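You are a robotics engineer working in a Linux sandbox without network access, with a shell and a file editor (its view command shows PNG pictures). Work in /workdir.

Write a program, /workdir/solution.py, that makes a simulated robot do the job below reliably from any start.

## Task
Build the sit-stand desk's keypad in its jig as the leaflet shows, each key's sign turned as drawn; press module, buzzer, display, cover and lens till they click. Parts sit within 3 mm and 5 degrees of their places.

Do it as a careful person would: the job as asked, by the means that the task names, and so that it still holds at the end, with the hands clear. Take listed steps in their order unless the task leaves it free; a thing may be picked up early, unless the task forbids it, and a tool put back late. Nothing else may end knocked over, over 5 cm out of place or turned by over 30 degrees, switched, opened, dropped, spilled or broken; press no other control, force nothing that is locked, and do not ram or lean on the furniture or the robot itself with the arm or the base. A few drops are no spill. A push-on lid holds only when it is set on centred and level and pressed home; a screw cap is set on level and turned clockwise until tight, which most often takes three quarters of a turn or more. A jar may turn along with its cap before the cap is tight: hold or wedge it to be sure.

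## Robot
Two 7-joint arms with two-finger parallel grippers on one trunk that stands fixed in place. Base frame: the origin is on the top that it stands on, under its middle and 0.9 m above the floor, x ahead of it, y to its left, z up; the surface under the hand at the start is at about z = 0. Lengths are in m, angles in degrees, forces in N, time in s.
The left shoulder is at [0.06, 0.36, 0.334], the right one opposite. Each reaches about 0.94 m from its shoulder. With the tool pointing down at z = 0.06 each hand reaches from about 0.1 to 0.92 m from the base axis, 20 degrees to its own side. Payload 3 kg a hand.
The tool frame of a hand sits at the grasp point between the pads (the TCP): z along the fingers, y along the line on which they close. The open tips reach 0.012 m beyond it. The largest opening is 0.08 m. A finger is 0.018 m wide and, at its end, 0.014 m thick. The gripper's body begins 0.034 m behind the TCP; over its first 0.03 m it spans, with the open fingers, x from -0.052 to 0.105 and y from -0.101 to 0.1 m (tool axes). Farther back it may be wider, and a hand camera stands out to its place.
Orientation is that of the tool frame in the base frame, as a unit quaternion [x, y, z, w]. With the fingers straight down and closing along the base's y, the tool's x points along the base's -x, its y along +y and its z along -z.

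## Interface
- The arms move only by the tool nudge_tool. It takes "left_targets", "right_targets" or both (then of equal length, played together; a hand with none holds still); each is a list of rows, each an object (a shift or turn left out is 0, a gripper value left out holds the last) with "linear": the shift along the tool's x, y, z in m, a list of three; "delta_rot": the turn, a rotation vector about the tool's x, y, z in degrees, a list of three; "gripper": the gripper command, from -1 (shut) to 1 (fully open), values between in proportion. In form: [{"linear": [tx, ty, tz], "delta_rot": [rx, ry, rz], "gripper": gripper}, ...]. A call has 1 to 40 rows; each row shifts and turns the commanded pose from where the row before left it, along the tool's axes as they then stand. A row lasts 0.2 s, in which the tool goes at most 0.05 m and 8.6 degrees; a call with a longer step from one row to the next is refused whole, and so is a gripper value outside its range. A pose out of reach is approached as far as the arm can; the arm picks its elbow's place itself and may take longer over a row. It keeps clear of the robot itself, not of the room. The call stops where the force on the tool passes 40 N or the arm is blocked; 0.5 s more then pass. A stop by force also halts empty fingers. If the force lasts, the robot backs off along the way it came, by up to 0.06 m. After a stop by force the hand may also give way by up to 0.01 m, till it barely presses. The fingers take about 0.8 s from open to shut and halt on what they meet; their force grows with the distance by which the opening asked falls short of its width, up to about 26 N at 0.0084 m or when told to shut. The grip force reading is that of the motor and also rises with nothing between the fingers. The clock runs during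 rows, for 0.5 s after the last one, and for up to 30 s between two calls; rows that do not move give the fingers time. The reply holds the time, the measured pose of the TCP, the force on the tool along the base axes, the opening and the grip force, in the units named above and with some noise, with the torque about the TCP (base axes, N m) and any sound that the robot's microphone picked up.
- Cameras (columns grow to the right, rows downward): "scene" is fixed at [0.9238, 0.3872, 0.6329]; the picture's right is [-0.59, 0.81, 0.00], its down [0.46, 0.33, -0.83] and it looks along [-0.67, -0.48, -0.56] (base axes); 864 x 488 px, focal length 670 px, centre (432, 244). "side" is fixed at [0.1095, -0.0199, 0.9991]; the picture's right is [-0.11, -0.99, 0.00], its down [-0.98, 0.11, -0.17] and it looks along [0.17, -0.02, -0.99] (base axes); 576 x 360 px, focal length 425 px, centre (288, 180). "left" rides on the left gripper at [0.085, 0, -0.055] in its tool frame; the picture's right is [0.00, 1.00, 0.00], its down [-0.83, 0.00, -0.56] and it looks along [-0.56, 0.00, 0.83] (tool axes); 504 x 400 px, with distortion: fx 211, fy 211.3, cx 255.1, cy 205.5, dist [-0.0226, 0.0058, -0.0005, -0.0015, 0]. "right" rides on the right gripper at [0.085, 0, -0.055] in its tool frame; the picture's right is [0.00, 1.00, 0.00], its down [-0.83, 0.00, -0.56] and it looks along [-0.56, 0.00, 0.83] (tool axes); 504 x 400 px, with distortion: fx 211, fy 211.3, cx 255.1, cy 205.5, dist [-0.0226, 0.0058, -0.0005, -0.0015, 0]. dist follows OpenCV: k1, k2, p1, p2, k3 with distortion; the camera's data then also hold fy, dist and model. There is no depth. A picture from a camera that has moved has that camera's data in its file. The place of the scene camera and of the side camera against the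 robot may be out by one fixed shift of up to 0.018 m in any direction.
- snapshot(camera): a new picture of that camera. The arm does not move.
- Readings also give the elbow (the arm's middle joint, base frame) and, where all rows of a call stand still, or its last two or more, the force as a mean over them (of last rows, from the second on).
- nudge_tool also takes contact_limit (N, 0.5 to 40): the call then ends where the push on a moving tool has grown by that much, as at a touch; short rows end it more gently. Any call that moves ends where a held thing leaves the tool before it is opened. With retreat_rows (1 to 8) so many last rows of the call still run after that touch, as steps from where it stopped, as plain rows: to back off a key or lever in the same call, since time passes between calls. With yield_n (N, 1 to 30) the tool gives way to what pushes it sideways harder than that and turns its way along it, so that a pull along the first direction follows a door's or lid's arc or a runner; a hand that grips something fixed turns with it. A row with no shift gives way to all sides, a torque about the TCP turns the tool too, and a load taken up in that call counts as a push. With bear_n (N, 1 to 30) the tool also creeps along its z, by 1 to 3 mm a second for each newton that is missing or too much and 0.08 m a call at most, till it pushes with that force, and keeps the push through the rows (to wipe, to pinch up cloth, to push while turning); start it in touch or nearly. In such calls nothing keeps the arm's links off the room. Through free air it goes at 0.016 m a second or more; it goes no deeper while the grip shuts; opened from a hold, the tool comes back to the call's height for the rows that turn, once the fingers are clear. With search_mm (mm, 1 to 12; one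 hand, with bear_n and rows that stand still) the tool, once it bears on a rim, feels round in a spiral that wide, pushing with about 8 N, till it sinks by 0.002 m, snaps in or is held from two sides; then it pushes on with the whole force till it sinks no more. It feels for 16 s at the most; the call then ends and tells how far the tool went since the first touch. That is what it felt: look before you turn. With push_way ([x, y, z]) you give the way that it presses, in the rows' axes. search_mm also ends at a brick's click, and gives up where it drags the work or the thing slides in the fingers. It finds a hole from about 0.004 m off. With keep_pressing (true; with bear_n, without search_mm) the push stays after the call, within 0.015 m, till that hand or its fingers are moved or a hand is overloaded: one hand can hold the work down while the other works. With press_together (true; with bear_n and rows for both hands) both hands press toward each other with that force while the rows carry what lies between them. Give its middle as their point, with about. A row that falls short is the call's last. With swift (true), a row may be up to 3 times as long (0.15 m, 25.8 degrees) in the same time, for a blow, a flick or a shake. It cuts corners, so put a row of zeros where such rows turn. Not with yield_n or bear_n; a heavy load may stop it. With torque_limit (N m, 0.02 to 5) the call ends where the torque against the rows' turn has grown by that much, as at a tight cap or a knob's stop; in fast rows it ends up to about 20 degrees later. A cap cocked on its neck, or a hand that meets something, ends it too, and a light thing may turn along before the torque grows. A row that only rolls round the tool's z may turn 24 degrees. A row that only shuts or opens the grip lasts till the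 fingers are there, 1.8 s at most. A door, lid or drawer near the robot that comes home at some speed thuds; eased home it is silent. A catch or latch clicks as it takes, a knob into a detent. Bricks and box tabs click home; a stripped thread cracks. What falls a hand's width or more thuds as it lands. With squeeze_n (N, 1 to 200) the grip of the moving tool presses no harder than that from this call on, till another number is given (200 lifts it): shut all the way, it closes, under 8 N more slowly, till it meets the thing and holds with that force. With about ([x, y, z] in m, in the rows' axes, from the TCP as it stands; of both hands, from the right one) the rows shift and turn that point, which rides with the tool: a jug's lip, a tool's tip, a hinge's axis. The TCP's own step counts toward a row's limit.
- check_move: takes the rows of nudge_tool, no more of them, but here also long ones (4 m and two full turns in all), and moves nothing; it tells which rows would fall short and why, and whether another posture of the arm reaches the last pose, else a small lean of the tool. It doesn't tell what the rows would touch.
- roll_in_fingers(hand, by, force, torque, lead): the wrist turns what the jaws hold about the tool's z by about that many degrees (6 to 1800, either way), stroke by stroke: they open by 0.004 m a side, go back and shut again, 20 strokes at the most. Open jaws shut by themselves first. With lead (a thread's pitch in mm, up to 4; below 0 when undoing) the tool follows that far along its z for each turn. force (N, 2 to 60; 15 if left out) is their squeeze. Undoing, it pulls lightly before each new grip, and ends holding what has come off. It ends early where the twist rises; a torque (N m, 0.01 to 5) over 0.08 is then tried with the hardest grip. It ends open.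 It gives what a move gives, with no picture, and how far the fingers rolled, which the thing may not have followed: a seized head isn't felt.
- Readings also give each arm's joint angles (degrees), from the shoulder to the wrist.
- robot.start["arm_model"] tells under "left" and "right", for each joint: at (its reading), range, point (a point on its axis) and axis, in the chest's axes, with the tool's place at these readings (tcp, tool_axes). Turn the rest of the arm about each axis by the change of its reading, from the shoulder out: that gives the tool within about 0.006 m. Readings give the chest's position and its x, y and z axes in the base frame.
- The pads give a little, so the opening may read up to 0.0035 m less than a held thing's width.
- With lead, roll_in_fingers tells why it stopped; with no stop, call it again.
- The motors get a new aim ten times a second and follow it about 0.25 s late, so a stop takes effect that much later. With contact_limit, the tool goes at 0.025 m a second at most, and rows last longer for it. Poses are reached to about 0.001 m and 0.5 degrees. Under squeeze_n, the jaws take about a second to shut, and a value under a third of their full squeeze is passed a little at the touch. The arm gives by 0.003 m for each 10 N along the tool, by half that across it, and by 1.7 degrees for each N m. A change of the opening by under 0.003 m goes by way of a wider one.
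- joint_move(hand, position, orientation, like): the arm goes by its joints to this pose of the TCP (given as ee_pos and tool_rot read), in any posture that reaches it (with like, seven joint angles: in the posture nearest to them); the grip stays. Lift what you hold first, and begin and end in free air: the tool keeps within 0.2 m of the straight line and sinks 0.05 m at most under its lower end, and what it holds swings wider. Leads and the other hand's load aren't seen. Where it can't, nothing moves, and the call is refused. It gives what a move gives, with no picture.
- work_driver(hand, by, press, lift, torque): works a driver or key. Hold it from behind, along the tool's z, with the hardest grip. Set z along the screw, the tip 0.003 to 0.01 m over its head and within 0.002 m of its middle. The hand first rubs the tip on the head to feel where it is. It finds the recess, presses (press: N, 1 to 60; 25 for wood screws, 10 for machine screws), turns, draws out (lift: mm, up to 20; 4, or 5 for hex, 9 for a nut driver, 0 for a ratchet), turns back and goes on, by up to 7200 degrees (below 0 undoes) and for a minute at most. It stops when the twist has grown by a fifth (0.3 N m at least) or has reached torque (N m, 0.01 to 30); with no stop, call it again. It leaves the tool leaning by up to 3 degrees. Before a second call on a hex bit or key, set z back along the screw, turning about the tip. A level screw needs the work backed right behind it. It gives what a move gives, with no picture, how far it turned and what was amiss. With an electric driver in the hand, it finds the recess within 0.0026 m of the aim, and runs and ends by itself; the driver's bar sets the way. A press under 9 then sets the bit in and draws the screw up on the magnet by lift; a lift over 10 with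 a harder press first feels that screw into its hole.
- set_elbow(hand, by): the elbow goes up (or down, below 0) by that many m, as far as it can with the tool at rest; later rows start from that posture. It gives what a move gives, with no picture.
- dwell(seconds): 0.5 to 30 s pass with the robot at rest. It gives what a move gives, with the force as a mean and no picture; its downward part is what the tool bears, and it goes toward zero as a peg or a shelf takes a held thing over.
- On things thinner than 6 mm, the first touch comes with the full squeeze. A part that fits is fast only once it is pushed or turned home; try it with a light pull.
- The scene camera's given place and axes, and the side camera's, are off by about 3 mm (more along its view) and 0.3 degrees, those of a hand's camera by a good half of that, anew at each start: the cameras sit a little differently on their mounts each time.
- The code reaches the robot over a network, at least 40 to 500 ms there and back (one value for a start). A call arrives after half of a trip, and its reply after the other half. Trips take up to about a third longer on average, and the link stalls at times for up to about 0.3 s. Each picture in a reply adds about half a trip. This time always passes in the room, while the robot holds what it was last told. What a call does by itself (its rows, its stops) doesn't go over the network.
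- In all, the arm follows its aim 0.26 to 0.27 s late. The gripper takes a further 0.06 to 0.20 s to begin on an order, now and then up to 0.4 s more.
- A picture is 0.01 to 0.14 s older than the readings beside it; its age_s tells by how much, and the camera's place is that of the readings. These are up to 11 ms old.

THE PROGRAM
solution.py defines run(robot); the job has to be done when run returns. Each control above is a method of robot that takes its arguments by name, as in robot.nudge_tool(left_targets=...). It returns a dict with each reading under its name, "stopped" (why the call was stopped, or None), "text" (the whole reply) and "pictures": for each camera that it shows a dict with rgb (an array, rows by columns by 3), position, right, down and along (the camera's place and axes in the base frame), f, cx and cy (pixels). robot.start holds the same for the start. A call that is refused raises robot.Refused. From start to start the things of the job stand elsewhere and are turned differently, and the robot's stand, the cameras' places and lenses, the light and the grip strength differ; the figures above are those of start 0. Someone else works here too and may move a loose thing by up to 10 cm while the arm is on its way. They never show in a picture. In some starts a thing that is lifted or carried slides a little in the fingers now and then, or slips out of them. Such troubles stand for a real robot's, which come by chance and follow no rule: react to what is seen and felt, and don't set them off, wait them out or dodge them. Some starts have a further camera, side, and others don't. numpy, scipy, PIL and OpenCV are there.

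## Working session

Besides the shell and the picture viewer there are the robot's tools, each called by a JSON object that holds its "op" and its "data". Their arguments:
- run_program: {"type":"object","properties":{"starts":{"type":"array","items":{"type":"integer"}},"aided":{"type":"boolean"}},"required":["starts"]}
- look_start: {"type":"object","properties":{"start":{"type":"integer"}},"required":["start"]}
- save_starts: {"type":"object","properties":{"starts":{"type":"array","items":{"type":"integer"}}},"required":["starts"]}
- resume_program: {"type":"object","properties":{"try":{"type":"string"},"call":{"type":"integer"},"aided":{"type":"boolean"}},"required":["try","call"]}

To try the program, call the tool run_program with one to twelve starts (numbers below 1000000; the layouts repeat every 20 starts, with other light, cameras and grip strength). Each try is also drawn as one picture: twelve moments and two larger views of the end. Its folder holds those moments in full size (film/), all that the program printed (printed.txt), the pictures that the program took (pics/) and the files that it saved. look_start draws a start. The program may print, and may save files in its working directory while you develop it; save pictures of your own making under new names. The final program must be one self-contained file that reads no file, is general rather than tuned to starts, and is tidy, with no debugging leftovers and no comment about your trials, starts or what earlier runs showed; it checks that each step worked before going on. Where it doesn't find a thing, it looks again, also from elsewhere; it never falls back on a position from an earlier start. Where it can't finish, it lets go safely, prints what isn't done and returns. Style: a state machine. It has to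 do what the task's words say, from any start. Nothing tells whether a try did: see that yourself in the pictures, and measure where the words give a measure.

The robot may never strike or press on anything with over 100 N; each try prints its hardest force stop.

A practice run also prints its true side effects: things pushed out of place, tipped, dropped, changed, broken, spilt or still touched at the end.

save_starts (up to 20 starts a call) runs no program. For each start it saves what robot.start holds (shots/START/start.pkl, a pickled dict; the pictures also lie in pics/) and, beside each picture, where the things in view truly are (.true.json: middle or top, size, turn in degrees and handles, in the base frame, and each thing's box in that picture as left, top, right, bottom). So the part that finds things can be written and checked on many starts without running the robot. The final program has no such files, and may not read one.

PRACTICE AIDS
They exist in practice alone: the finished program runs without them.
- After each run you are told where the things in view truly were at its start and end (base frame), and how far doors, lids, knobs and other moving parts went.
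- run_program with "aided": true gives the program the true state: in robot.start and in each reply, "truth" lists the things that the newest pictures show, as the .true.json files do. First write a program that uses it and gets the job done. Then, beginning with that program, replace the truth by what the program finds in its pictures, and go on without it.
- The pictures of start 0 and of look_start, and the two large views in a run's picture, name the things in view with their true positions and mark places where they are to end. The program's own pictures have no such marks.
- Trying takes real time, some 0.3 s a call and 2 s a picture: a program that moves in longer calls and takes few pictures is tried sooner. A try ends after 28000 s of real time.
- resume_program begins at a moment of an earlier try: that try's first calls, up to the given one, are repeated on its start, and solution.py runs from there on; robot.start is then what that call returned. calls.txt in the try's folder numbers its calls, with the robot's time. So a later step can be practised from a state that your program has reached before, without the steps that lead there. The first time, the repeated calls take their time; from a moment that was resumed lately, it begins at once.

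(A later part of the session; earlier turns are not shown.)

{"op": "run_program", "data": {"starts": [32,33,34,35,36,37,38,39,22,24,29,31]}}

```text
start 32: the program ran to its end; ended at 994 s after 773 calls; force stops 0; side effects: none; picture: runs/020_start32/film.png
truly, at the start (base frame, m): circuit board middle [0.43, 0.085, 0.019], turned -90.0 degrees; key dome middle [0.33, 0.23, 0.013], turned 30.0 degrees; key dome middle [0.417, 0.219, 0.013], turned -25.0 degrees; key dome middle [0.259, 0.237, 0.013], turned 26.0 degrees; key dome middle [0.196, 0.14, 0.013], turned -117.0 degrees; key frame middle [0.338, -0.075, 0.013], turned -96.0 degrees; arrow keycap middle [0.27, -0.32, 0.016], turned -93.0 degrees; arrow keycap middle [0.405, -0.05, 0.016], turned -92.0 degrees; sit keycap middle [0.353, -0.246, 0.016], turned -176.0 degrees; stand keycap middle [0.371, -0.175, 0.016], turned 32.0 degrees; radio module middle [0.313, 0.266, 0.005], turned -179.0 degrees; buzzer middle [0.483, -0.013, 0.005], turned -76.0 degrees; height display middle [0.337, 0.046, 0.013], turned -50.0 degrees; keypad cover middle [0.448, -0.255, 0.015], turned -91.0 degrees; display lens middle [0.34, -0.312, 0.019], turned -90.0 degrees; spray bottle trigger middle [0.723, 0.27, 0.225], turned to -0.0 degrees (shut 0.0, open 20.0)
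truly, at the end (base frame, m): circuit board middle [0.25, -0.05, 0.017], turned -90.0 degrees; key dome middle [0.25, -0.061, 0.021], turned 30.0 degrees; key dome middle [0.25, -0.027, 0.021], turned 5.0 degrees; key dome middle [0.25, -0.096, 0.021], turned -82.0 degrees; key frame middle [0.25, -0.079, 0.021], turned -90.0 degrees; arrow keycap middle [0.251, -0.062, 0.03], turned 90.0 degrees; arrow keycap middle [0.251, -0.028, 0.03], turned -90.0 degrees; sit keycap middle [0.251, -0.096, 0.03], turned -90.0 degrees; stand keycap middle [0.251, -0.13, 0.03], turned -90.0 degrees; buzzer middle [0.235, 0.007, 0.021], turned 14.0 degrees; height display middle [0.26, 0.018, 0.021], turned -90.0 degrees; keypad cover middle [0.251, -0.05, 0.023], turned -90.0 degrees; display lens middle [0.261, 0.018, 0.031], turned 90.0 degrees; sponge middle [0.43, 0.41, 0.016]; blue microfibre cloth middle [0.609, -0.55, 0.009]; yellow terry cloth middle [0.321, 0.919, -0.047]
truly, parts that move: spray bottle trigger turns from 0 (shut) to 20 (open) degrees: -0 at the start, -0 to -0 on the way, -0 at the end
buzzer: there is no way to take it
buzzer: there is no way to take it
The keypad is built.

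start 33: the program ran to its end; ended at 306 s after 280 calls; force stops 0; side effects: none; picture: runs/020_start33/film.png
truly, at the start (base frame, m): circuit board middle [0.38, 0.285, 0.019], turned -90.0 degrees; key dome middle [0.122, 0.063, 0.005], turned -59.0 degrees; key dome middle [0.17, 0.444, 0.013], turned 48.0 degrees; key dome middle [0.12, 0.113, 0.005], turned -105.0 degrees; key dome middle [0.182, 0.351, 0.013], turned -90.0 degrees; key frame middle [0.29, 0.185, 0.013], turned -90.0 degrees; arrow keycap middle [0.375, 0.156, 0.016], turned -84.0 degrees; arrow keycap middle [0.244, -0.129, 0.016], turned 54.0 degrees; sit keycap middle [0.206, 0.004, 0.016], turned 116.0 degrees; stand keycap middle [0.191, -0.096, 0.016], turned -15.0 degrees; radio module middle [0.156, 0.299, 0.013], turned -146.0 degrees; buzzer middle [0.225, 0.354, 0.013], turned -75.0 degrees; height display middle [0.301, 0.453, 0.013], turned 128.0 degrees; keypad cover middle [0.38, 0.015, 0.015], turned -90.0 degrees; display lens middle [0.29, -0.112, 0.019], turned -90.0 degrees; keypad leaflet middle [0.583, 0.145, 0.133], turned -101.0 degrees
truly, at the end (base frame, m): circuit board middle [0.2, 0.15, 0.017], turned -90.0 degrees; key dome middle [0.122, 0.063, 0.005], turned -59.0 degrees; key dome middle [0.17, 0.444, 0.013], turned 48.0 degrees; key dome middle [0.12, 0.113, 0.005], turned -105.0 degrees; key dome middle [0.182, 0.351, 0.013], turned -90.0 degrees; key frame middle [0.29, 0.185, 0.013], turned -90.0 degrees; arrow keycap middle [0.375, 0.156, 0.016], turned -84.0 degrees; arrow keycap middle [0.244, -0.129, 0.016], turned 54.0 degrees; sit keycap middle [0.206, 0.004, 0.016], turned 116.0 degrees; stand keycap middle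 [0.191, -0.096, 0.016], turned -15.0 degrees; radio module middle [0.156, 0.299, 0.013], turned -146.0 degrees; buzzer middle [0.225, 0.354, 0.013], turned -75.0 degrees; height display middle [0.301, 0.453, 0.013], turned 128.0 degrees; keypad cover middle [0.38, 0.015, 0.015], turned -90.0 degrees; display lens middle [0.29, -0.112, 0.019], turned -90.0 degrees; sponge middle [0.38, 0.61, 0.016]
truly, parts that move: spray bottle trigger turns from 0 (shut) to 20 (open) degrees: -0 at the start, -0 to -0 on the way, -0 at the end
radio module: there is no way to take it
radio module: there is no way to take it
radio module: stopped in row 19 (right hand): the arm was blocked (arm near the robot's body); the commanded p
radio module: there is no way to take it
radio module: there is no way to take it
Not done: radio module, buzzer, display, key dome, key dome, key dome, key dome, key frame, arrow key, arrow k

start 34: the program ran to its end; ended at 1619 s after 3652 calls; force stops 0; side effects: none; picture: runs/020_start34/film.png
truly, at the start (base frame, m): circuit board middle [0.43, 0.185, 0.019], turned -90.0 degrees; key dome middle [0.258, 0.354, 0.013], turned -173.0 degrees; key dome middle [0.32, 0.267, 0.013], turned -135.0 degrees; key dome middle [0.318, 0.33, 0.013], turned -74.0 degrees; key dome middle [0.183, 0.196, 0.008], turned 86.0 degrees; key frame middle [0.34, 0.085, 0.013], turned -90.0 degrees; arrow keycap middle [0.311, -0.096, 0.016], turned -90.0 degrees; arrow keycap middle [0.204, -0.226, 0.016], turned -164.0 degrees; sit keycap middle [0.433, -0.22, 0.016], turned 8.0 degrees; stand keycap middle [0.335, -0.298, 0.008], turned -53.0 degrees; radio module middle [0.421, 0.336, 0.013], turned 165.0 degrees;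 buzzer middle [0.217, 0.293, 0.013], turned -19.0 degrees; height display middle [0.3, 0.417, 0.005], turned -21.0 degrees; keypad cover middle [0.43, -0.085, 0.015], turned -90.0 degrees; display lens middle [0.34, -0.212, 0.019], turned -90.0 degrees; keypad leaflet middle [0.618, 0.042, 0.133], turned -94.0 degrees
truly, at the end (base frame, m): circuit board middle [0.251, 0.05, 0.017], turned -90.0 degrees; key dome middle [0.25, 0.004, 0.021], turned 99.0 degrees; key dome middle [0.251, 0.072, 0.021], turned -136.0 degrees; key dome middle [0.251, 0.038, 0.021], turned -165.0 degrees; key dome middle [0.25, -0.031, 0.021], turned 161.0 degrees; key frame middle [0.251, 0.021, 0.021], turned -90.0 degrees; arrow keycap middle [0.25, 0.071, 0.03], turned -90.0 degrees; arrow keycap middle [0.251, 0.038, 0.03], turned 90.0 degrees; sit keycap middle [0.251, 0.003, 0.03], turned -90.0 degrees; stand keycap middle [0.332, -0.297, 0.008], turned -53.0 degrees; radio module middle [0.237, 0.139, 0.021], turned 90.0 degrees; buzzer middle [0.236, 0.107, 0.021], turned -54.0 degrees; height display middle [0.261, 0.118, 0.021], turned -90.0 degrees; keypad cover middle [0.43, -0.085, 0.015], turned -90.0 degrees; display lens middle [0.34, -0.212, 0.019], turned -90.0 degrees; sponge middle [0.43, 0.51, 0.016]
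truly, parts that move: spray bottle trigger turns from 0 (shut) to 20 (open) degrees: -0 at the start, -0 to -0 on the way, -0 at the end
radio module: stopped in row 11 (left hand): the arm was blocked (arm near the robot's body); the commanded po
stand key: no free way for the hand
stand key: there is no free spot to lay it on
stand key: there is no free spot to lay it on
stand key: there is no free spot to lay it on
stand key: there is no free spot to lay it on
stand key: there is no free spot to lay it on
stand key: there is no free spot to lay it on
stand key: there is no free spot to lay it on
stand key: there is no free spot to lay it on
stand key: there is no free spot to lay it on
stand key: there is no free spot to lay it on
stand key: there is no free spot to lay it on
stand key: there is no free spot to lay it on
Not done: stand key, cover, lens

start 35: the program ran to its end; ended at 1055 s after 974 calls; force stops 0; side effects: none; picture: runs/020_start35/film.png
truly, at the start (base frame, m): circuit board middle [0.43, 0.085, 0.019], turned -90.0 degrees; key dome middle [0.21, 0.203, 0.013], turned 146.0 degrees; key dome middle [0.293, 0.102, 0.013], turned -85.0 degrees; key dome middle [0.247, -0.183, 0.013], turned -77.0 degrees; key dome middle [0.271, 0.232, 0.013], turned -113.0 degrees; key frame middle [0.34, -0.015, 0.013], turned -90.0 degrees; arrow keycap middle [0.189, -0.205, 0.014], turned 96.0 degrees; arrow keycap middle [0.31, -0.111, 0.016], turned -94.0 degrees; sit keycap middle [0.273, -0.32, 0.016], turned -75.0 degrees; stand keycap middle [0.329, -0.163, 0.016], turned -23.0 degrees; radio module middle [0.364, 0.255, 0.013], turned -112.0 degrees; buzzer middle [0.485, -0.039, 0.005], turned -45.0 degrees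; height display middle [0.263, 0.325, 0.005], turned -11.0 degrees; keypad cover middle [0.43, -0.185, 0.015], turned -90.0 degrees; display lens middle [0.34, -0.312, 0.019], turned -90.0 degrees; spray bottle trigger middle [0.716, 0.231, 0.225], turned to -0.0 degrees (shut 0.0, open 20.0)
truly, at the end (base frame, m): circuit board middle [0.25, -0.051, 0.017], turned -90.0 degrees; key dome middle [0.251, -0.064, 0.021], turned 146.0 degrees; key dome middle [0.251, -0.029, 0.021], turned -159.0 degrees; key dome middle [0.251, -0.131, 0.021], turned -92.0 degrees; key dome middle [0.251, -0.097, 0.021], turned -113.0 degrees; key frame middle [0.251, -0.08, 0.021], turned -90.0 degrees; arrow keycap middle [0.251, -0.063, 0.03], turned 90.0 degrees; arrow keycap middle [0.251, -0.029, 0.03], turned -90.0 degrees; sit keycap middle [0.251, -0.097, 0.03], turned -90.0 degrees; stand keycap middle [0.251, -0.131, 0.03], turned -90.0 degrees; radio module middle [0.236, 0.038, 0.021], turned -90.0 degrees; height display middle [0.261, 0.017, 0.021], turned -90.0 degrees; keypad cover middle [0.25, -0.05, 0.023], turned -90.0 degrees; display lens middle [0.26, 0.018, 0.031], turned -90.0 degrees; sponge middle [0.43, 0.41, 0.016]; blue microfibre cloth middle [0.609, -0.55, 0.009]
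truly, parts that move: spray bottle trigger turns from 0 (shut) to 20 (open) degrees: -0 at the start, -0 to -0 on the way, -0 at the end
key frame: it does not go in
key frame: it has slid in the fingers
The keypad is built.

start 36: the program ran to its end; ended at 212 s after 155 calls; force stops 0; side effects: none; picture: runs/020_start36/film.png
truly, at the start (base frame, m): circuit board middle [0.38, 0.135, 0.019], turned -90.0 degrees; key dome middle [0.312, 0.203, 0.013], turned -121.0 degrees; key dome middle [0.438, 0.029, 0.008], turned -86.0 degrees; key dome middle [0.307, 0.115, 0.013], turned -152.0 degrees; key dome middle [0.203, 0.268, 0.013], turned 81.0 degrees; key frame middle [0.29, -0.048, 0.013], turned 114.0 degrees; arrow keycap middle [0.291, -0.207, 0.016], turned -172.0 degrees; arrow keycap middle [0.304, -0.325, 0.013], turned 30.0 degrees; sit keycap middle [0.332, -0.268, 0.016], turned 74.0 degrees; stand keycap middle [0.247, -0.287, 0.016], turned 11.0 degrees; radio module middle [0.183, 0.172, 0.013], turned -99.0 degrees; buzzer middle [0.164, 0.279, 0.013], turned 177.0 degrees; height display middle [0.311, 0.304, 0.013], turned 172.0 degrees; keypad cover middle [0.38, -0.135, 0.015], turned -90.0 degrees; display lens middle [0.29, -0.262, 0.019], turned -90.0 degrees; spray bottle trigger middle [0.664, 0.302, 0.225], turned to -0.0 degrees (shut 0.0, open 20.0)
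truly, at the end (base frame, m): circuit board middle [0.38, -0.2, 0.025], turned -180.0 degrees; key dome middle [0.312, 0.203, 0.013], turned -121.0 degrees; key dome middle [0.438, 0.029, 0.008], turned -86.0 degrees; key dome middle [0.307, 0.115, 0.013], turned -152.0 degrees; key dome middle [0.203, 0.268, 0.013], turned 81.0 degrees; key frame middle [0.29, -0.048, 0.013], turned 114.0 degrees; arrow keycap middle [0.291, -0.207, 0.016], turned -172.0 degrees; arrow keycap middle [0.304, -0.325, 0.013], turned 30.0 degrees; sit keycap middle [0.332, -0.268, 0.016], turned 74.0 degrees; stand keycap middle [0.247, -0.287, 0.016], turned 11.0 degrees; radio module middle [0.183, 0.172, 0.013], turned -99.0 degrees; buzzer middle [0.164, 0.279, 0.013], turned 176.0 degrees; height display middle [0.311, 0.304, 0.013], turned 172.0 degrees; keypad cover middle [0.38, -0.135, 0.015], turned -90.0 degrees; display lens middle [0.29, -0.262, 0.019], turned -90.0 degrees; sponge middle [0.38, 0.46, 0.016]
truly, parts that move: spray bottle trigger turns from 0 (shut) to 20 (open) degrees: -0 at the start, -0 to -0 on the way, -0 at the end
circuit board: there is no free spot to lay it on
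circuit board: there is no free spot to lay it on
circuit board: there is no free spot to lay it on
circuit board: there is no free spot to lay it on
circuit board: there is no free spot to lay it on
circuit board: there is no free spot to lay it on
circuit board: there is no free spot to lay it on
circuit board: there is no free spot to lay it on
circuit board: there is no free spot to lay it on
circuit board: there is no free spot to lay it on
circuit board: there is no free spot to lay it on
circuit board: there is no free spot to lay it on
Not done: circuit board, radio module, buzzer, display, key dome, key dome, key dome, key dome, key frame, arr

start 37: the program ran to its end; ended at 261 s after 220 calls; force stops 0; side effects: none; picture: runs/020_start37/film.png
truly, at the start (base frame, m): circuit board middle [0.43, 0.085, 0.019], turned -90.0 degrees; key dome middle [0.183, 0.011, 0.008], turned -94.0 degrees; key dome middle [0.176, -0.112, 0.005], turned 49.0 degrees; key dome middle [0.195, 0.287, 0.005], turned 136.0 degrees; key dome middle [0.393, 0.258, 0.013], turned -63.0 degrees; key frame middle [0.34, -0.015, 0.013], turned -90.0 degrees; arrow keycap middle [0.305, -0.241, 0.016], turned 60.0 degrees; arrow keycap middle [0.21, -0.296, 0.016], turned -23.0 degrees; sit keycap middle [0.202, -0.347, 0.016], turned 16.0 degrees; stand keycap middle [0.219, -0.227, 0.016], turned -123.0 degrees; radio module middle [0.485, -0.025, 0.005], turned -85.0 degrees; buzzer middle [0.201, 0.05, 0.013], turned -83.0 degrees; height display middle [0.205, 0.159, 0.013], turned -58.0 degrees; keypad cover middle [0.43, -0.185, 0.015], turned -90.0 degrees; display lens middle [0.34, -0.312, 0.019], turned -90.0 degrees; spray bottle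 trigger middle [0.667, 0.262, 0.225], turned to -0.0 degrees (shut 0.0, open 20.0)
truly, at the end (base frame, m): circuit board middle [0.25, -0.05, 0.017], turned -90.0 degrees; key dome middle [0.183, 0.011, 0.008], turned -94.0 degrees; key dome middle [0.176, -0.112, 0.005], turned 49.0 degrees; key dome middle [0.195, 0.287, 0.005], turned 136.0 degrees; key dome middle [0.393, 0.258, 0.013], turned -63.0 degrees; key frame middle [0.34, -0.015, 0.013], turned -90.0 degrees; arrow keycap middle [0.305, -0.241, 0.016], turned 60.0 degrees; arrow keycap middle [0.21, -0.296, 0.016], turned -23.0 degrees; sit keycap middle [0.202, -0.347, 0.016], turned 16.0 degrees; stand keycap middle [0.219, -0.227, 0.016], turned -123.0 degrees; radio module middle [0.485, -0.025, 0.005], turned -85.0 degrees; buzzer middle [0.201, 0.05, 0.013], turned -83.0 degrees; height display middle [0.205, 0.159, 0.013], turned -58.0 degrees; keypad cover middle [0.43, -0.185, 0.015], turned -90.0 degrees; display lens middle [0.34, -0.312, 0.019], turned -90.0 degrees; sponge middle [0.43, 0.41, 0.016]
truly, parts that move: spray bottle trigger turns from 0 (shut) to 20 (open) degrees: -0 at the start, -0 to -0 on the way, -0 at the end
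radio module: there is no way to take it
radio module: there is no way to take it
radio module: there is no way to take it
radio module: there is no way to take it
Not done: radio module, buzzer, display, key dome, key dome, key dome, key dome, key frame, arrow key, arrow k

start 38: the program ran to its end; ended at 250 s after 179 calls; force stops 0; side effects: none; picture: runs/020_start38/film.png
truly, at the start (base frame, m): circuit board middle [0.43, 0.185, 0.019], turned -90.0 degrees; key dome middle [0.256, 0.261, 0.013], turned -127.0 degrees; key dome middle [0.345, 0.369, 0.008], turned 0.0 degrees; key dome middle [0.483, 0.195, 0.005], turned -166.0 degrees; key dome middle [0.381, 0.189, 0.013], turned -159.0 degrees; key frame middle [0.34, 0.085, 0.013], turned -90.0 degrees; arrow keycap middle [0.305, -0.093, 0.016], turned -63.0 degrees; arrow keycap middle [0.359, -0.15, 0.016], turned -92.0 degrees; sit keycap middle [0.281, -0.192, 0.016], turned -34.0 degrees; stand keycap middle [0.22, -0.162, 0.016], turned -108.0 degrees; radio module middle [0.202, 0.31, 0.013], turned 69.0 degrees; buzzer middle [0.252, 0.347, 0.013], turned -79.0 degrees; height display middle [0.315, 0.239, 0.013], turned 16.0 degrees; keypad cover middle [0.442, -0.056, 0.015], turned 79.0 degrees; display lens middle [0.34, -0.212, 0.019], turned -90.0 degrees; spray bottle trigger middle [0.709, 0.37, 0.225], turned to -0.0 degrees (shut 0.0, open 20.0)
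truly, at the end (base frame, m): circuit board middle [0.411, -0.201, 0.018], turned 179.0 degrees; key dome middle [0.256, 0.261, 0.013], turned -127.0 degrees; key dome middle [0.345, 0.369, 0.008], turned 0.0 degrees; key dome middle [0.483, 0.195, 0.005], turned -166.0 degrees; key dome middle [0.381, 0.189, 0.013], turned -159.0 degrees; key frame middle [0.34, 0.085, 0.013], turned -90.0 degrees; arrow keycap middle [0.305, -0.093, 0.016], turned -63.0 degrees; arrow keycap middle [0.359, -0.15, 0.016], turned -92.0 degrees; sit keycap middle [0.281, -0.192, 0.016], turned -34.0 degrees; stand keycap middle [0.22, -0.162, 0.016], turned -108.0 degrees; radio module middle [0.202, 0.31, 0.013], turned 69.0 degrees; buzzer middle [0.252, 0.347, 0.013], turned -79.0 degrees; height display middle [0.315, 0.239, 0.013], turned 16.0 degrees; keypad cover middle [0.442, -0.056, 0.015], turned 79.0 degrees; display lens middle [0.34, -0.212, 0.019], turned -90.0 degrees; sponge middle [0.43, 0.51, 0.016]
truly, parts that move: spray bottle trigger turns from 0 (shut) to 20 (open) degrees: -0 at the start, -0 to -0 on the way, -0 at the end
circuit board: there is no free spot to lay it on
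circuit board: there is no free spot to lay it on
circuit board: there is no free spot to lay it on
circuit board: there is no free spot to lay it on
circuit board: there is no free spot to lay it on
circuit board: there is no free spot to lay it on
circuit board: there is no free spot to lay it on
circuit board: there is no free spot to lay it on
circuit board: there is no free spot to lay it on
circuit board: there is no free spot to lay it on
circuit board: there is no free spot to lay it on
circuit board: there is no free spot to lay it on
Not done: circuit board, radio module, buzzer, display, key dome, key dome, key dome, key dome, key frame, arr

start 39: the program ran to its end; ended at 835 s after 825 calls; force stops 0; side effects: none; picture: runs/020_start39/film.png
truly, at the start (base frame, m): circuit board middle [0.43, 0.185, 0.019], turned -90.0 degrees; key dome middle [0.485, 0.178, 0.005], turned 150.0 degrees; key dome middle [0.337, 0.37, 0.005], turned 180.0 degrees; key dome middle [0.315, -0.045, 0.013], turned 170.0 degrees; key dome middle [0.294, 0.183, 0.013], turned 8.0 degrees; key frame middle [0.34, 0.085, 0.013], turned -90.0 degrees; arrow keycap middle [0.228, -0.242, 0.016], turned -56.0 degrees; arrow keycap middle [0.337, -0.084, 0.016], turned -79.0 degrees; sit keycap middle [0.202, -0.12, 0.016], turned -5.0 degrees; stand keycap middle [0.284, -0.1, 0.016], turned 119.0 degrees; radio module middle [0.291, 0.255, 0.013], turned 126.0 degrees; buzzer middle [0.371, 0.286, 0.013], turned 23.0 degrees; height display middle [0.365, 0.226, 0.013], turned 167.0 degrees; keypad cover middle [0.43, -0.085, 0.015], turned -90.0 degrees; display lens middle [0.34, -0.212, 0.019], turned -90.0 degrees; spray bottle trigger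 middle [0.69, 0.33, 0.225], turned to -0.0 degrees (shut 0.0, open 20.0)
truly, at the end (base frame, m): circuit board middle [0.251, 0.051, 0.017], turned -90.0 degrees; key dome middle [0.251, 0.005, 0.021], turned 58.0 degrees; key dome middle [0.251, -0.03, 0.021], turned 165.0 degrees; key dome middle [0.251, 0.073, 0.021], turned -86.0 degrees; key dome middle [0.251, 0.039, 0.021], turned 9.0 degrees; key frame middle [0.25, 0.022, 0.021], turned -90.0 degrees; arrow keycap middle [0.25, 0.038, 0.03], turned 90.0 degrees; arrow keycap middle [0.251, 0.072, 0.03], turned -90.0 degrees; sit keycap middle [0.25, 0.005, 0.03], turned -90.0 degrees; stand keycap middle [0.25, -0.029, 0.03], turned -90.0 degrees; radio module middle [0.236, 0.14, 0.021], turned 90.0 degrees; buzzer middle [0.236, 0.108, 0.021], turned -66.0 degrees; height display middle [0.261, 0.119, 0.021], turned 91.0 degrees; keypad cover middle [0.25, 0.05, 0.023], turned -90.0 degrees; display lens middle [0.26, 0.118, 0.031], turned -90.0 degrees; sponge middle [0.43, 0.51, 0.016]
truly, parts that move: spray bottle trigger turns from 0 (shut) to 20 (open) degrees: -0 at the start, -0 to -0 on the way, -0 at the end
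display: it has slid in the fingers
lens: it does not go in
lens: it does not go in
The keypad is built.

start 22: the program ran to its end; ended at 551 s after 493 calls; force stops 0; side effects: none; picture: runs/020_start22/film.png
truly, at the start (base frame, m): circuit board middle [0.38, 0.235, 0.019], turned -90.0 degrees; key dome middle [0.333, 0.448, 0.005], turned 134.0 degrees; key dome middle [0.45, 0.312, 0.005], turned -81.0 degrees; key dome middle [0.149, 0.058, 0.013], turned -95.0 degrees; key dome middle [0.224, 0.349, 0.013], turned -51.0 degrees; key frame middle [0.312, 0.146, 0.013], turned -88.0 degrees; arrow keycap middle [0.433, 0.092, 0.014], turned -77.0 degrees; arrow keycap middle [0.203, -0.136, 0.016], turned -179.0 degrees; sit keycap middle [0.244, -0.158, 0.016], turned 94.0 degrees; stand keycap middle [0.302, -0.054, 0.016], turned -180.0 degrees; radio module middle [0.271, 0.401, 0.013], turned 32.0 degrees; buzzer middle [0.292, 0.285, 0.013], turned 61.0 degrees; height display middle [0.313, 0.337, 0.013], turned 129.0 degrees; keypad cover middle [0.376, -0.137, 0.015], turned -82.0 degrees; display lens middle [0.29, -0.162, 0.019], turned -90.0 degrees; sponge middle [0.38, 0.56, 0.016]
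truly, at the end (base frame, m): circuit board middle [0.2, 0.101, 0.017], turned -90.0 degrees; key dome middle [0.2, 0.124, 0.021], turned 39.0 degrees; key dome middle [0.38, 0.199, 0.013], turned -83.0 degrees; key dome middle [0.2, 0.089, 0.021], turned -7.0 degrees; key dome middle [0.2, 0.056, 0.021], turned 143.0 degrees; key frame middle [0.312, 0.146, 0.013], turned -88.0 degrees; arrow keycap middle [0.434, 0.092, 0.014], turned -77.0 degrees; arrow keycap middle [0.203, -0.136, 0.016], turned -179.0 degrees; sit keycap middle [0.244, -0.158, 0.016], turned 94.0 degrees; stand keycap middle [0.302, -0.054, 0.016], turned -180.0 degrees; radio module middle [0.185, 0.19, 0.021], turned 90.0 degrees; buzzer middle [0.185, 0.158, 0.021], turned 59.0 degrees; height display middle [0.21, 0.169, 0.021], turned -90.0 degrees; keypad cover middle [0.376, -0.137, 0.015], turned -82.0 degrees; display lens middle [0.29, -0.162, 0.019], turned -90.0 degrees; sponge middle [0.38, 0.56, 0.016]
key dome: there is no free spot to lay it on
key dome: there is no free spot to lay it on
key dome: there is no free spot to lay it on
key dome: there is no free spot to lay it on
key dome: there is no free spot to lay it on
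key dome: there is no free spot to lay it on
key dome: there is no free spot to lay it on
key dome: there is no free spot to lay it on
key dome: there is no free spot to lay it on
key dome: there is no free spot to lay it on
key dome: there is no free spot to lay it on
key dome: there is no free spot to lay it on
Not done: key dome, key frame, arrow key, arrow key, sit key, stand key, cover, lens

start 24: the program ran to its end; ended at 2284 s after 1698 calls; force stops 0; side effects: none; picture: runs/020_start24/film.png
truly, at the start (base frame, m): circuit board middle [0.43, 0.185, 0.019], turned -90.0 degrees; key dome middle [0.485, 0.055, 0.005], turned 66.0 degrees; key dome middle [0.328, 0.373, 0.008], turned 175.0 degrees; key dome middle [0.311, 0.316, 0.013], turned 12.0 degrees; key dome middle [0.199, 0.191, 0.013], turned 62.0 degrees; key frame middle [0.339, 0.051, 0.013], turned 113.0 degrees; arrow keycap middle [0.277, -0.365, 0.008], turned -51.0 degrees; arrow keycap middle [0.358, -0.072, 0.016], turned -56.0 degrees; sit keycap middle [0.332, -0.144, 0.016], turned -178.0 degrees; stand keycap middle [0.27, -0.274, 0.013], turned -121.0 degrees; radio module middle [0.309, 0.175, 0.013], turned -16.0 degrees; buzzer middle [0.494, 0.127, 0.005], turned -168.0 degrees; height display middle [0.372, 0.369, 0.011], turned -94.0 degrees; keypad cover middle [0.443, -0.096, 0.015], turned 89.0 degrees; display lens middle [0.34, -0.212, 0.019], turned -90.0 degrees; spray bottle trigger middle [0.742, 0.386, 0.225], turned to -0.0 degrees (shut 0.0, open 20.0)
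truly, at the end (base frame, m): circuit board middle [0.25, 0.05, 0.017], turned -90.0 degrees; key frame middle [0.25, 0.021, 0.021], turned 89.0 degrees; arrow keycap middle [0.25, 0.038, 0.03], turned 89.0 degrees; arrow keycap middle [0.25, 0.072, 0.03], turned -91.0 degrees; sit keycap middle [0.25, 0.004, 0.03], turned -91.0 degrees; stand keycap middle [0.249, -0.03, 0.03], turned -91.0 degrees; height display middle [0.26, 0.118, 0.021], turned 89.0 degrees; keypad cover middle [0.25, 0.05, 0.023], turned -91.0 degrees; display lens middle [0.261, 0.118, 0.032], turned -90.0 degrees; sponge middle [0.43, 0.51, 0.016]; blue microfibre cloth middle [0.609, -0.45, 0.009]
truly, parts that move: spray bottle trigger turns from 0 (shut) to 20 (open) degrees: -0 at the start, -0 to -0 on the way, -0 at the end
buzzer: the fingers met something on the way down
buzzer: the fingers met something on the way down
buzzer: the fingers met something on the way down
key dome: the fingers met something on the way down
arrow key: there is no free spot to lay it on
cover: stopped in row 1 (left hand): the held thing left the tool; the commanded pose is now the measured one
The keypad is built.

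start 29: the program ran to its end; ended at 1285 s after 969 calls; force stops 0; side effects: none; picture: runs/020_start29/film.png
truly, at the start (base frame, m): circuit board middle [0.43, 0.185, 0.019], turned -90.0 degrees; key dome middle [0.255, 0.424, 0.005], turned 177.0 degrees; key dome middle [0.236, 0.326, 0.013], turned 95.0 degrees; key dome middle [0.263, 0.245, 0.013], turned -157.0 degrees; key dome middle [0.316, 0.213, 0.013], turned 83.0 degrees; key frame middle [0.34, 0.085, 0.013], turned -90.0 degrees; arrow keycap middle [0.26, -0.368, 0.008], turned 107.0 degrees; arrow keycap middle [0.234, -0.236, 0.016], turned 12.0 degrees; sit keycap middle [0.315, -0.026, 0.016], turned 101.0 degrees; stand keycap middle [0.28, -0.211, 0.016], turned 26.0 degrees; radio module middle [0.391, 0.322, 0.013], turned -148.0 degrees; buzzer middle [0.502, 0.267, 0.005], turned 118.0 degrees; height display middle [0.339, 0.353, 0.013], turned -133.0 degrees; keypad cover middle [0.43, -0.085, 0.015], turned -90.0 degrees; display lens middle [0.34, -0.212, 0.019], turned -90.0 degrees; spray bottle trigger middle [0.693, 0.392, 0.225], turned to -0.0 degrees (shut 0.0, open 20.0)
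truly, at the end (base frame, m): circuit board middle [0.251, 0.05, 0.017], turned -90.0 degrees; key dome middle [0.251, 0.004, 0.021], turned 58.0 degrees; key dome middle [0.251, -0.03, 0.021], turned 91.0 degrees; key dome middle [0.25, 0.038, 0.021], turned -125.0 degrees; key dome middle [0.251, 0.072, 0.021], turned 125.0 degrees; key frame middle [0.251, 0.021, 0.021], turned -90.0 degrees; arrow keycap middle [0.251, 0.039, 0.03], turned 90.0 degrees; arrow keycap middle [0.251, 0.073, 0.03], turned -90.0 degrees; sit keycap middle [0.251, 0.005, 0.03], turned -90.0 degrees; stand keycap middle [0.251, -0.029, 0.03], turned -90.0 degrees; radio module middle [0.236, 0.139, 0.021], turned 90.0 degrees; height display middle [0.261, 0.118, 0.021], turned 90.0 degrees; keypad cover middle [0.251, 0.05, 0.023], turned -90.0 degrees; display lens middle [0.261, 0.119, 0.032], turned -90.0 degrees; sponge middle [0.43, 0.51, 0.016]; blue microfibre cloth middle [0.609, -0.45, 0.009]
truly, parts that move: spray bottle trigger turns from 0 (shut) to 20 (open) degrees: -0 at the start, -0 to -0 on the way, -0 at the end
buzzer: the fingers met something on the way down
buzzer: stopped in row 9 (left hand): the held thing left the tool; the commanded pose is now the measured one
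lens: it does not go in
lens: it does not go in
The keypad is built.

start 31: the program ran to its end; ended at 1021 s after 892 calls; force stops 0; side effects: none; picture: runs/020_start31/film.png
truly, at the start (base frame, m): circuit board middle [0.43, 0.085, 0.019], turned -90.0 degrees; key dome middle [0.222, 0.204, 0.013], turned 178.0 degrees; key dome middle [0.343, -0.106, 0.013], turned -127.0 degrees; key dome middle [0.406, -0.051, 0.013], turned 105.0 degrees; key dome middle [0.359, 0.122, 0.013], turned -64.0 degrees; key frame middle [0.34, -0.015, 0.013], turned -90.0 degrees; arrow keycap middle [0.293, -0.321, 0.016], turned 91.0 degrees; arrow keycap middle [0.188, -0.312, 0.014], turned -19.0 degrees; sit keycap middle [0.414, -0.32, 0.016], turned -157.0 degrees; stand keycap middle [0.301, -0.226, 0.016], turned -166.0 degrees; radio module middle [0.229, 0.239, 0.013], turned 162.0 degrees; buzzer middle [0.306, 0.146, 0.013], turned -77.0 degrees; height display middle [0.22, 0.329, 0.005], turned -18.0 degrees; keypad cover middle [0.43, -0.185, 0.015], turned -90.0 degrees; display lens middle [0.34, -0.312, 0.019], turned -90.0 degrees; spray bottle middle [0.657, 0.332, 0.135], turned 137.0 degrees
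truly, at the end (base frame, m): circuit board middle [0.251, -0.05, 0.017], turned -90.0 degrees; key dome middle [0.251, -0.13, 0.021], turned 178.0 degrees; key dome middle [0.251, -0.096, 0.021], turned -64.0 degrees; key frame middle [0.251, -0.079, 0.021], turned -90.0 degrees; arrow keycap middle [0.25, -0.027, 0.03], turned -90.0 degrees; arrow keycap middle [0.25, -0.061, 0.03], turned 90.0 degrees; sit keycap middle [0.251, -0.095, 0.03], turned -90.0 degrees; stand keycap middle [0.251, -0.129, 0.03], turned -90.0 degrees; radio module middle [0.236, 0.039, 0.021], turned 91.0 degrees; height display middle [0.26, 0.018, 0.021], turned 91.0 degrees; keypad cover middle [0.25, -0.05, 0.023], turned -90.0 degrees; display lens middle [0.26, 0.018, 0.031], turned -89.0 degrees; sponge middle [0.43, 0.41, 0.016]; blue microfibre cloth middle [0.609, -0.55, 0.009]
lens: no free way for the hand
lens: no free way for the hand
The keypad is built.
```

```bash
cd /workdir; python3 dev/summ.py 020
```

```text
== 020_start22 real s 719 cpu s 78 calls 481
  survey 108, board/r 58, module/r 35 c13, buzzer/r 32, display/r 34, dome/l 42, dome/l 79 [L159 INSPE2 LAY_D1 PRESS1], dome/l 58 [L202 INSPE2 LAY_D1], dome/l 68 [L239 LAY_D12 RECOV12 unw; L254:there is no free spot to lay it on; unw; L258:there is no free spot to lay it on; unw]
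== 020_start24 real s 2335 cpu s 146 calls 1698
  survey 178, board/r 75, module/r 57, buzzer/l 767 [L70 INSPE16 RECOV3 LAY_D12 SEARC12 L79:the fingers met something on the way down; L89:the fingers met something on the way down; unw; L102:the fingers met something on the way down], display/l 55, dome/r 99 w2 [L345 INSPE2 RECOV1 L354:the fingers met something on the way down], dome/r 50, dome/r 145 [L408 INSPE4 LAY_D1 SEARC1], dome/r 60 [L457 INSPE2], frame/r 55, arrow/r 54 w1, arrow/r 308 c296 [L542 INSPE2 LAY_D2 RECOV1 unw; L760:there is no free spot to lay it on; unw], sit/l 139 [L887 SEARC1], stand/l 55 w1, cover/l 111 [L938 INSPE2 CARRY2 RECOV1 SEARC1 L962:stopped in row 1 (left hand): the held thing lef], lens/l 70 [L991  unw], survey 0 [L1022  L1024:The keypad is built.]
== 020_start29 real s 1537 cpu s 67 calls 969
  survey 149, board/r 67, module/l 61 w1, buzzer/l 108 c6 [L69 INSPE3 RECOV2 LAY_D1 SEARC1 L78:the fingers met something on the way down; unw; L101:stopped in row 9 (left hand): the held thing lef], display/l 48, dome/l 49 w1, dome/r 52, dome/l 104 c14 [L204 INSPE3 LAY_D1], dome/r 114 [L259 SEARC1], frame/r 62 w1 [L285  unw], arrow/l 72 w1 c7, arrow/l 49 w1, sit/l 54 w2, stand/l 68 w1 [L409  unw], cover/l 58 w1, lens/l 163 w25 [L475 INSPE2 CARRY3 INSER3 LAY_D1 L501:it does not go in; L515:it does not go in], survey 0 [L547  L549:The keypad is built.]
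== 020_start31 real s 1250 cpu s 62 calls 891
  survey 128, board/r 59, module/r 37, buzzer/r 36, display/r 70 [L92 INSPE2 LAY_D1], dome/r 45 w1, dome/r 42 w1, dome/r 36, dome/r 38, frame/r 38, arrow/l 68 w12, arrow/l 84 w2 c6 [L288 INSPE2 LAY_D1 SEARC1], sit/r 82 w1 [L337 INSPE2 LAY_D1], stand/r 45 w1, cover/r 84 [L402 INSPE2 LAY_D1], lens/l 122 w2 c29 [L450 INSPE2 CARRY2 RECOV2 LAY_D1 unw; L482:no free way for the hand; unw; unw; L515:no free way for the hand], survey 0 [L553  L555:The keypad is built.]
== 020_start32 real s 1167 cpu s 99 calls 773
  survey 136, board/r 77 w2, module/l 86 [L46 INSPE2 LAY_D1], buzzer/l 140 [L86 SEARC2 INSPE2 LAY_D1 unw; L90:there is no way to take it; unw; L96:there is no way to take it; unw], display/l 39, dome/l 41, dome/l 39, dome/r 50, dome/r 37, frame/r 47 w1, arrow/r 41 w1, arrow/l 56, sit/l 46 w1, stand/l 40, cover/r 57, lens/r 56 w1, survey 0 [L454  L456:The keypad is built.]
== 020_start33 real s 403 cpu s 45 calls 280
  survey 107, board/r 58 c8, module/l 139 c51 [L50 SEARC4 RECOV1 L61:there is no way to take it; unw; L75:there is no way to take it; unw; L96:stopped in row 19 (right hand): the arm was bloc]
== 020_start34 real s 2262 cpu s 134 calls 3652
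  survey 128, board/r 60, module/r 87 [L42 INSPE2 CARRY2 RECOV1 LAY_D1 L57:stopped in row 11 (left hand): the arm was block], buzzer/r 70 c12 [L89 INSPE2 LAY_D1], display/l 69 [L140 PRESS1], dome/l 42 w1, dome/l 54 w1 [L198  unw], dome/l 80 c38 [L224 INSPE2 LAY_D1], dome/r 92 w1 [L299 INSPE2 LAY_D1 SEARC1], frame/r 39, arrow/r 39 w1, arrow/l 81 c17 [L397 INSPE2 LAY_D1], sit/r 70 [L451 INSPE2 LAY_D1], stand/r 668 c2321 [L488 RECOV12 LAY_D12 unw; L520:no free way for the hand; unw; L721:there is no free spot to lay it on; unw]
== 020_start35 real s 1278 cpu s 76 calls 974
  survey 134, board/r 62, module/r 40, buzzer/r 52 [L66 INSPE3], display/r 50 w1, dome/r 39, dome/r 45 w1, dome/r 37, dome/l 48 c8, frame/l 74 w13 [L230 CARRY3 INSER2 L265:it does not go in; L269:it has slid in the fingers], arrow/l 39 w1, arrow/l 262 [L307 SEARC3 INSPE2 LAY_D1], sit/l 34, stand/l 37, cover/l 46, lens/r 49, survey 0 [L458  L460:The keypad is built.]
== 020_start36 real s 305 cpu s 39 calls 155
  survey 98, board/r 79 [L20 LAY_D12 RECOV12 unw; L35:there is no free spot to lay it on; unw; L39:there is no free spot to lay it on; unw]
== 020_start37 real s 407 cpu s 65 calls 220
  survey 110, board/r 58, module/r 82 [L42 SEARC4 L45:there is no way to take it; unw; L55:there is no way to take it; unw; L61:there is no way to take it]
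== 020_start38 real s 381 cpu s 47 calls 179
  survey 122, board/r 92 [L21 LAY_D12 RECOV12 unw; L36:there is no free spot to lay it on; unw; L40:there is no free spot to lay it on; unw]
== 020_start39 real s 1081 cpu s 57 calls 825
  survey 112, board/r 58, module/r 33, buzzer/l 44, display/l 64 [L92 INSPE2 CARRY2 LAY_D1 L108:it has slid in the fingers], dome/l 39 w1, dome/l 29, dome/l 65 w1 [L183 INSPE2 LAY_D1], dome/l 62 [L222 INSPE3 LAY_D1], frame/l 33, arrow/l 35 w1, arrow/l 42 w1, sit/l 38 w1, stand/l 36, cover/l 38, lens/l 102 w24 [L429 INSPE2 CARRY3 INSER3 LAY_D1 L455:it does not go in; L469:it does not go in], survey 0 [L496  L498:The keypad is built.]
```

```bash
cd /workdir && sed -n 20,42p runs/020_start36/log.txt | cut -c1-200; echo; sed -n 21,40p runs/020_start38/log.txt | cut -c1-200; echo; sed -n 159,262p runs/020_start22/log.txt | cut -c1-200
```

```text
NEXT_STEP #102 t=97.7 cpu=31 right 
CHOOSE_GRASP #102 t=97.7 cpu=31 right circuit board
   plan right circuit board shift cost 0.5 open 64 grasp 380.01 134.62 23.83 -0.00 -0.00 89.95
INSPECT #103 t=97.7 cpu=31 right circuit board
   measure circuit board 380.08 135.23 16.95 0.01 0.00 -90.21 0.88 moved 0.6 2
CHOOSE_GRASP #111 t=128.6 cpu=31 right circuit board
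   plan right circuit board shift cost -1.2 open 64 grasp 380.08 135.23 23.75 0.00 0.00 89.79
PICK #112 t=128.6 cpu=31 right circuit board
   feel True  {'limit': 4, 'step': 0.004} 379.10 134.60 30.80 -0.08 0.08 90.16 [0.0, -0.4, -0.1]
   settle [-0.1, 0.7, 0.1] 0.2
   feel True  {'limit': 4} 380.20 135.10 23.60 -0.08 0.08 89.60 [0.3, -0.1, -0.6]
   closed 49.9
   feel True  {'limit': 8, 'step': 0.004} 380.20 135.20 35.80 0.16 -0.00 89.60 [0.6, 0.5, 0.0]
LAY_DOWN #120 t=139.5 cpu=31 right circuit board
   unwound right 380.20 135.20 35.80 0.16 -0.00 89.60 [59.0, 35.0, -2.0, 117.0, 2.0, 28.0, -34.0] -> 379.70 -199.80 300.00 0.00 -0.11 0.00 [13.0, -33.0, 13.0, 155.0, 8.0, 58.0, 20.0]
PRINT circuit board: there is no free spot to lay it on
RECOVER #124 t=146.5 cpu=32 right circuit board
LAY_DOWN #125 t=148.0 cpu=32 right circuit board
   unwound right 379.70 -199.90 300.00 0.00 -0.11 0.11 [13.0, -33.0, 13.0, 155.0, 8.0, 58.0, 20.0] -> 379.70 -199.90 300.00 0.00 -0.11 0.11 [13.0, -33.0, 13.0, 155.0, 8.0, 58.0, 20.0]
PRINT circuit board: there is no free spot to lay it on
RECOVER #126 t=149.1 cpu=32 right circuit board
LAY_DOWN #127 t=150.6 cpu=32 right circuit board
   unwound right 379.70 -199.90 300.00 0.00 -0.11 0.11 [13.0, -33.0, 13.0, 155.0, 8.0, 58.0, 20.0] -> 379.70 -199.90 300.00 0.00 -0.11 0.11 [13.0, -33.0, 13.0, 155.0, 8.0, 58.0, 20.0]

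NEXT_STEP #126 t=121.5 cpu=34 right 
CHOOSE_GRASP #126 t=121.5 cpu=34 right circuit board
   plan right circuit board shift cost 1.6 open 64 grasp 430.17 153.93 23.76 -0.00 0.00 90.03
INSPECT #127 t=121.5 cpu=34 right circuit board
   measure circuit board 430.07 184.58 16.86 -0.01 0.00 -89.96 0.88 moved 0.4 2
CHOOSE_GRASP #135 t=156.3 cpu=35 right circuit board
   plan right circuit board shift cost -0.2 open 64 grasp 430.09 154.28 23.66 -0.00 0.00 90.04
PICK #136 t=156.3 cpu=35 right circuit board
   feel True  {'limit': 4, 'step': 0.004} 430.80 153.20 29.00 0.16 0.16 90.00 [0.7, -0.5, 0.4]
   settle [0.1, -0.3, -0.6] 0.4
   feel True  {'limit': 4} 428.70 154.10 23.30 -0.32 -0.16 90.00 [0.2, 0.2, 0.2]
   closed 49.1
   feel True  {'limit': 8, 'step': 0.004} 429.60 153.50 36.00 -0.32 -0.16 90.00 [0.2, -0.6, -0.3]
LAY_DOWN #144 t=168.5 cpu=35 right circuit board
   unwound right 429.60 153.50 36.00 -0.32 -0.16 90.00 [32.0, 44.0, 23.0, 106.0, -28.0, 36.0, -18.0] -> 379.70 -200.30 299.70 0.11 0.11 0.34 [13.0, -33.0, 13.0, 155.0, 8.0, 58.0, 19.0]
PRINT circuit board: there is no free spot to lay it on
RECOVER #148 t=177.1 cpu=36 right circuit board
LAY_DOWN #149 t=178.8 cpu=36 right circuit board
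   unwound right 379.70 -200.30 299.70 0.11 0.11 0.34 [13.0, -33.0, 13.0, 155.0, 8.0, 58.0, 19.0] -> 379.70 -200.30 299.70 0.11 0.11 0.34 [13.0, -33.0, 13.0, 155.0, 8.0, 58.0, 19.0]
PRINT circuit board: there is no free spot to lay it on

NEXT_STEP #311 t=308.9 cpu=41 left key dome
CHOOSE_GRASP #311 t=308.9 cpu=41 left key dome
   plan left key dome shift cost 0.8 open 30 grasp 149.96 58.11 23.91 -0.00 10.00 -180.00
INSPECT #312 t=308.9 cpu=43 left key dome
   measure key dome 148.88 58.20 9.12 0.00 0.00 -0.00 0.75 moved 0.4 2
CHOOSE_GRASP #320 t=321.7 cpu=43 left key dome
   plan left key dome shift cost -1.0 open 30 grasp 149.39 58.20 22.78 0.00 10.00 180.00
PICK #321 t=321.7 cpu=45 left key dome
   feel True  {'limit': 4, 'step': 0.004} 150.60 58.40 30.20 -0.09 9.76 179.65 [0.4, 0.2, 0.7]
   settle [0.0, 0.2, -0.5] 0.3
   feel True  {'limit': 4} 149.70 58.20 22.60 0.21 10.10 -179.77 [0.1, 0.7, 0.2]
   closed 14.1
   feel True  {'limit': 8, 'step': 0.004} 149.00 59.00 33.20 0.21 10.10 -179.77 [0.0, -0.1, 0.6]
LAY_DOWN #329 t=334.0 cpu=45 left key dome
   feel False   325.90 19.40 22.70 -6.94 6.95 -135.41 [-0.1, -0.5, 1.5]
CHOOSE_GRASP #335 t=341.2 cpu=45 left key dome
   plan left key dome direct cost -0.8 open 30 grasp 325.24 18.75 23.91 0.15 -0.24 -135.62
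INSPECT #337 t=341.2 cpu=46 left key dome
   measure key dome 325.07 18.91 8.95 -0.00 0.00 44.37 0.77 moved 0.3 2
CHOOSE_GRASP #345 t=347.9 cpu=46 left key dome
   plan left key dome direct cost -1.3 open 30 grasp 325.07 18.91 23.95 -0.00 0.00 -135.63
PICK #346 t=347.9 cpu=48 left key dome
   feel True  {'limit': 4, 'step': 0.004} 324.30 20.50 31.60 0.13 -0.32 -135.44 [1.0, 0.2, 0.1]
   settle [-0.1, -0.6, -0.5] 0.4
   feel True  {'limit': 4} 325.40 18.20 23.70 -0.13 0.32 -135.69 [0.3, 0.5, 0.0]
   closed 14.0
   feel True  {'limit': 8, 'step': 0.004} 324.90 18.50 35.30 -0.13 0.32 -135.69 [-0.1, -0.1, 0.2]
CARRY #354 t=359.9 cpu=48 left key dome
   inhand [-0.1, -0.1, -0.8] [0.0, -1.4, 0.0] 0.69 75
   inhand [-0.2, -0.1, -0.8] [0.0, -5.8, 0.0] 0.70 79
   guide circuit board -1.12 0.88 -0.97 0.00 0.01 -0.20
INSERT #357 t=362.3 cpu=48 left key dome
   settle [-0.8, -0.5, 0.1] 0.2
   feel False   -0.07 0.30 0.45 0.08 0.08 -0.06 [0.8, 0.8, 4.7]
CHECK #364 t=369.9 cpu=48 left key dome
   guide circuit board -0.97 0.04 -0.97 0.00 0.01 -0.35
   placed key dome 0.49 1.01 0.89 5.84 -0.68 0.00 0.71 2
PRESS #369 t=372.8 cpu=48 left key dome
   feel False   199.20 89.50 39.90 0.16 0.49 -90.32 [1.2, -0.5, 0.4]
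   bear None 6  199.30 89.10 38.50 0.16 0.49 -90.32 [-0.4, 1.1, 0.7]
CHECK #377 t=384.6 cpu=48 left key dome
   guide circuit board -0.69 -0.14 -0.93 0.00 0.01 0.07
   placed key dome 0.35 -0.58 0.25 -0.86 -1.35 -0.00 0.74 2
NEXT_STEP #382 t=387.5 cpu=48 left key dome
CHOOSE_GRASP #382 t=387.5 cpu=48 left key dome
   plan left key dome shift cost 1.7 open 30 grasp 227.07 345.95 25.07 26.87 26.87 -45.00
INSPECT #383 t=387.5 cpu=49 left key dome
   measure key dome 224.29 348.78 9.21 0.00 -0.00 -0.00 0.85 moved 0.1 2
CHOOSE_GRASP #391 t=394.3 cpu=49 left key dome
   plan left key dome shift cost 0.1 open 30 grasp 227.14 345.94 25.15 26.87 26.87 -45.00
PICK #392 t=394.3 cpu=50 left key dome
   feel True  {'limit': 4, 'step': 0.004} 231.90 342.80 28.40 26.71 26.83 -45.16 [0.2, -0.1, -0.6]
   settle [0.7, -0.5, -1.2] 0.4
   feel True  {'limit': 4} 227.20 345.60 24.80 27.15 26.52 -45.00 [-0.4, -0.4, -0.3]
   closed 14.2
   feel True  {'limit': 8, 'step': 0.004} 226.60 346.50 36.40 26.83 26.75 -45.27 [-0.6, 0.7, -0.9]
LAY_DOWN #400 t=405.6 cpu=50 left key dome
   feel False   321.00 19.90 24.10 0.12 -38.07 180.00 [0.1, -0.8, -0.2]
CHOOSE_GRASP #406 t=417.5 cpu=50 left key dome
   plan left key dome direct cost 0.8 open 30 grasp 325.23 19.90 23.62 0.11 -0.21 -149.87
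INSPECT #408 t=417.5 cpu=51 left key dome
   measure key dome 325.29 19.89 9.11 -0.00 0.00 -134.87 0.81 moved 0.5 2
CHOOSE_GRASP #415 t=422.6 cpu=51 left key dome
   plan left key dome direct cost -0.8 open 30 grasp 325.29 19.89 24.11 -0.00 0.00 -149.87
PICK #416 t=422.6 cpu=51 left key dome
   feel True  {'limit': 4, 'step': 0.004} 325.40 19.70 30.90 0.14 -0.08 -150.09 [-0.2, -0.7, 0.1]
   settle [-0.2, -0.6, 0.2] 0.3
   feel True  {'limit': 4} 325.30 19.60 24.70 0.14 -0.08 -149.62 [-0.6, 0.2, -0.3]
   closed 14.2
   feel True  {'limit': 8, 'step': 0.004} 325.10 19.40 36.00 0.14 -0.08 -149.62 [0.7, -0.4, -0.5]
CARRY #425 t=434.5 cpu=51 left key dome
   inhand [-0.1, -0.1, -0.3] [0.0, -1.4, 0.0] 0.75 77
   inhand [-0.2, -0.1, -0.3] [-0.0, -4.6, -0.0] 0.73 80
   guide circuit board -0.91 0.04 -0.92 0.00 0.01 -0.01
INSERT #428 t=436.5 cpu=51 left key dome
   settle [-0.6, -0.5, 0.1] 0.2
   feel False   0.01 -0.84 0.11 -0.03 -0.23 0.06 [0.4, -0.5, 0.1]
CHECK #435 t=444.1 cpu=51 left key dome
   guide circuit board -1.09 0.33 -0.93 0.00 0.01 -0.10
   placed key dome -0.53 -0.33 0.87 -0.38 -0.03 -0.00 0.74 2
NEXT_STEP #440 t=445.9 cpu=51 left key dome
CHOOSE_GRASP #440 t=445.9 cpu=51 left key dome
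   plan left key dome shift cost 20.0 open 30 grasp 449.36 311.23 17.37 2.71 -17.92 15.44
INSPECT #441 t=445.9 cpu=52 left key dome
   measure key dome 450.97 311.70 10.13 109.95 -135.93 -102.08 0.74 moved 0.8 2
CHOOSE_GRASP #449 t=456.8 cpu=52 left key dome
   plan left key dome shift cost 18.3 open 30 grasp 449.68 311.61 16.73 2.73 -17.91 15.44
PICK #450 t=456.8 cpu=52 left key dome
   feel True  {'limit': 4, 'step': 0.004} 448.30 309.80 24.60 2.86 -18.07 15.13 [0.2, -0.2, 0.1]
   settle [0.7, -0.3, 0.1] 0.3
   feel True  {'limit': 4} 449.70 311.30 16.80 2.48 -17.66 15.24 [-0.4, -0.7, -0.4]
   closed 14.5
   feel True  {'limit': 8, 'step': 0.004} 449.50 311.50 27.90 2.88 -18.07 15.24 [0.4, -0.1, -0.1]
LAY_DOWN #458 t=467.4 cpu=52 left key dome
   unwound left 449.50 311.50 27.90 2.88 -18.07 15.24 [20.0, 24.0, -7.0, 162.0, 11.0, -23.0, 19.0] -> 381.20 198.70 300.70 2.64 -17.87 15.36 [152.0, 70.0, -122.0, 160.0, 55.0, 63.0, 4.0]
PRINT key dome: there is no free spot to lay it on
RECOVER #461 t=474.0 cpu=55 left key dome
LAY_DOWN #462 t=477.1 cpu=55 left key dome
   unwound left 380.70 198.10 300.80 2.64 -17.87 15.36 [152.0, 70.0, -122.0, 160.0, 55.0, 63.0, 4.0] -> 380.70 198.10 300.80 2.64 -17.87 15.36 [152.0, 70.0, -122.0, 160.0, 55.0, 63.0, 4.0]
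PRINT key dome: there is no free spot to lay it on
RECOVER #462 t=477.1 cpu=57 left key dome
LAY_DOWN #463 t=480.4 cpu=57 left key dome
   unwound left 380.70 198.10 300.70 2.64 -17.87 15.36 [152.0, 70.0, -122.0, 160.0, 55.0, 63.0, 4.0] -> 380.70 198.10 300.70 2.64 -17.87 15.36 [152.0, 70.0, -122.0, 160.0, 55.0, 63.0, 4.0]
PRINT key dome: there is no free spot to lay it on
```

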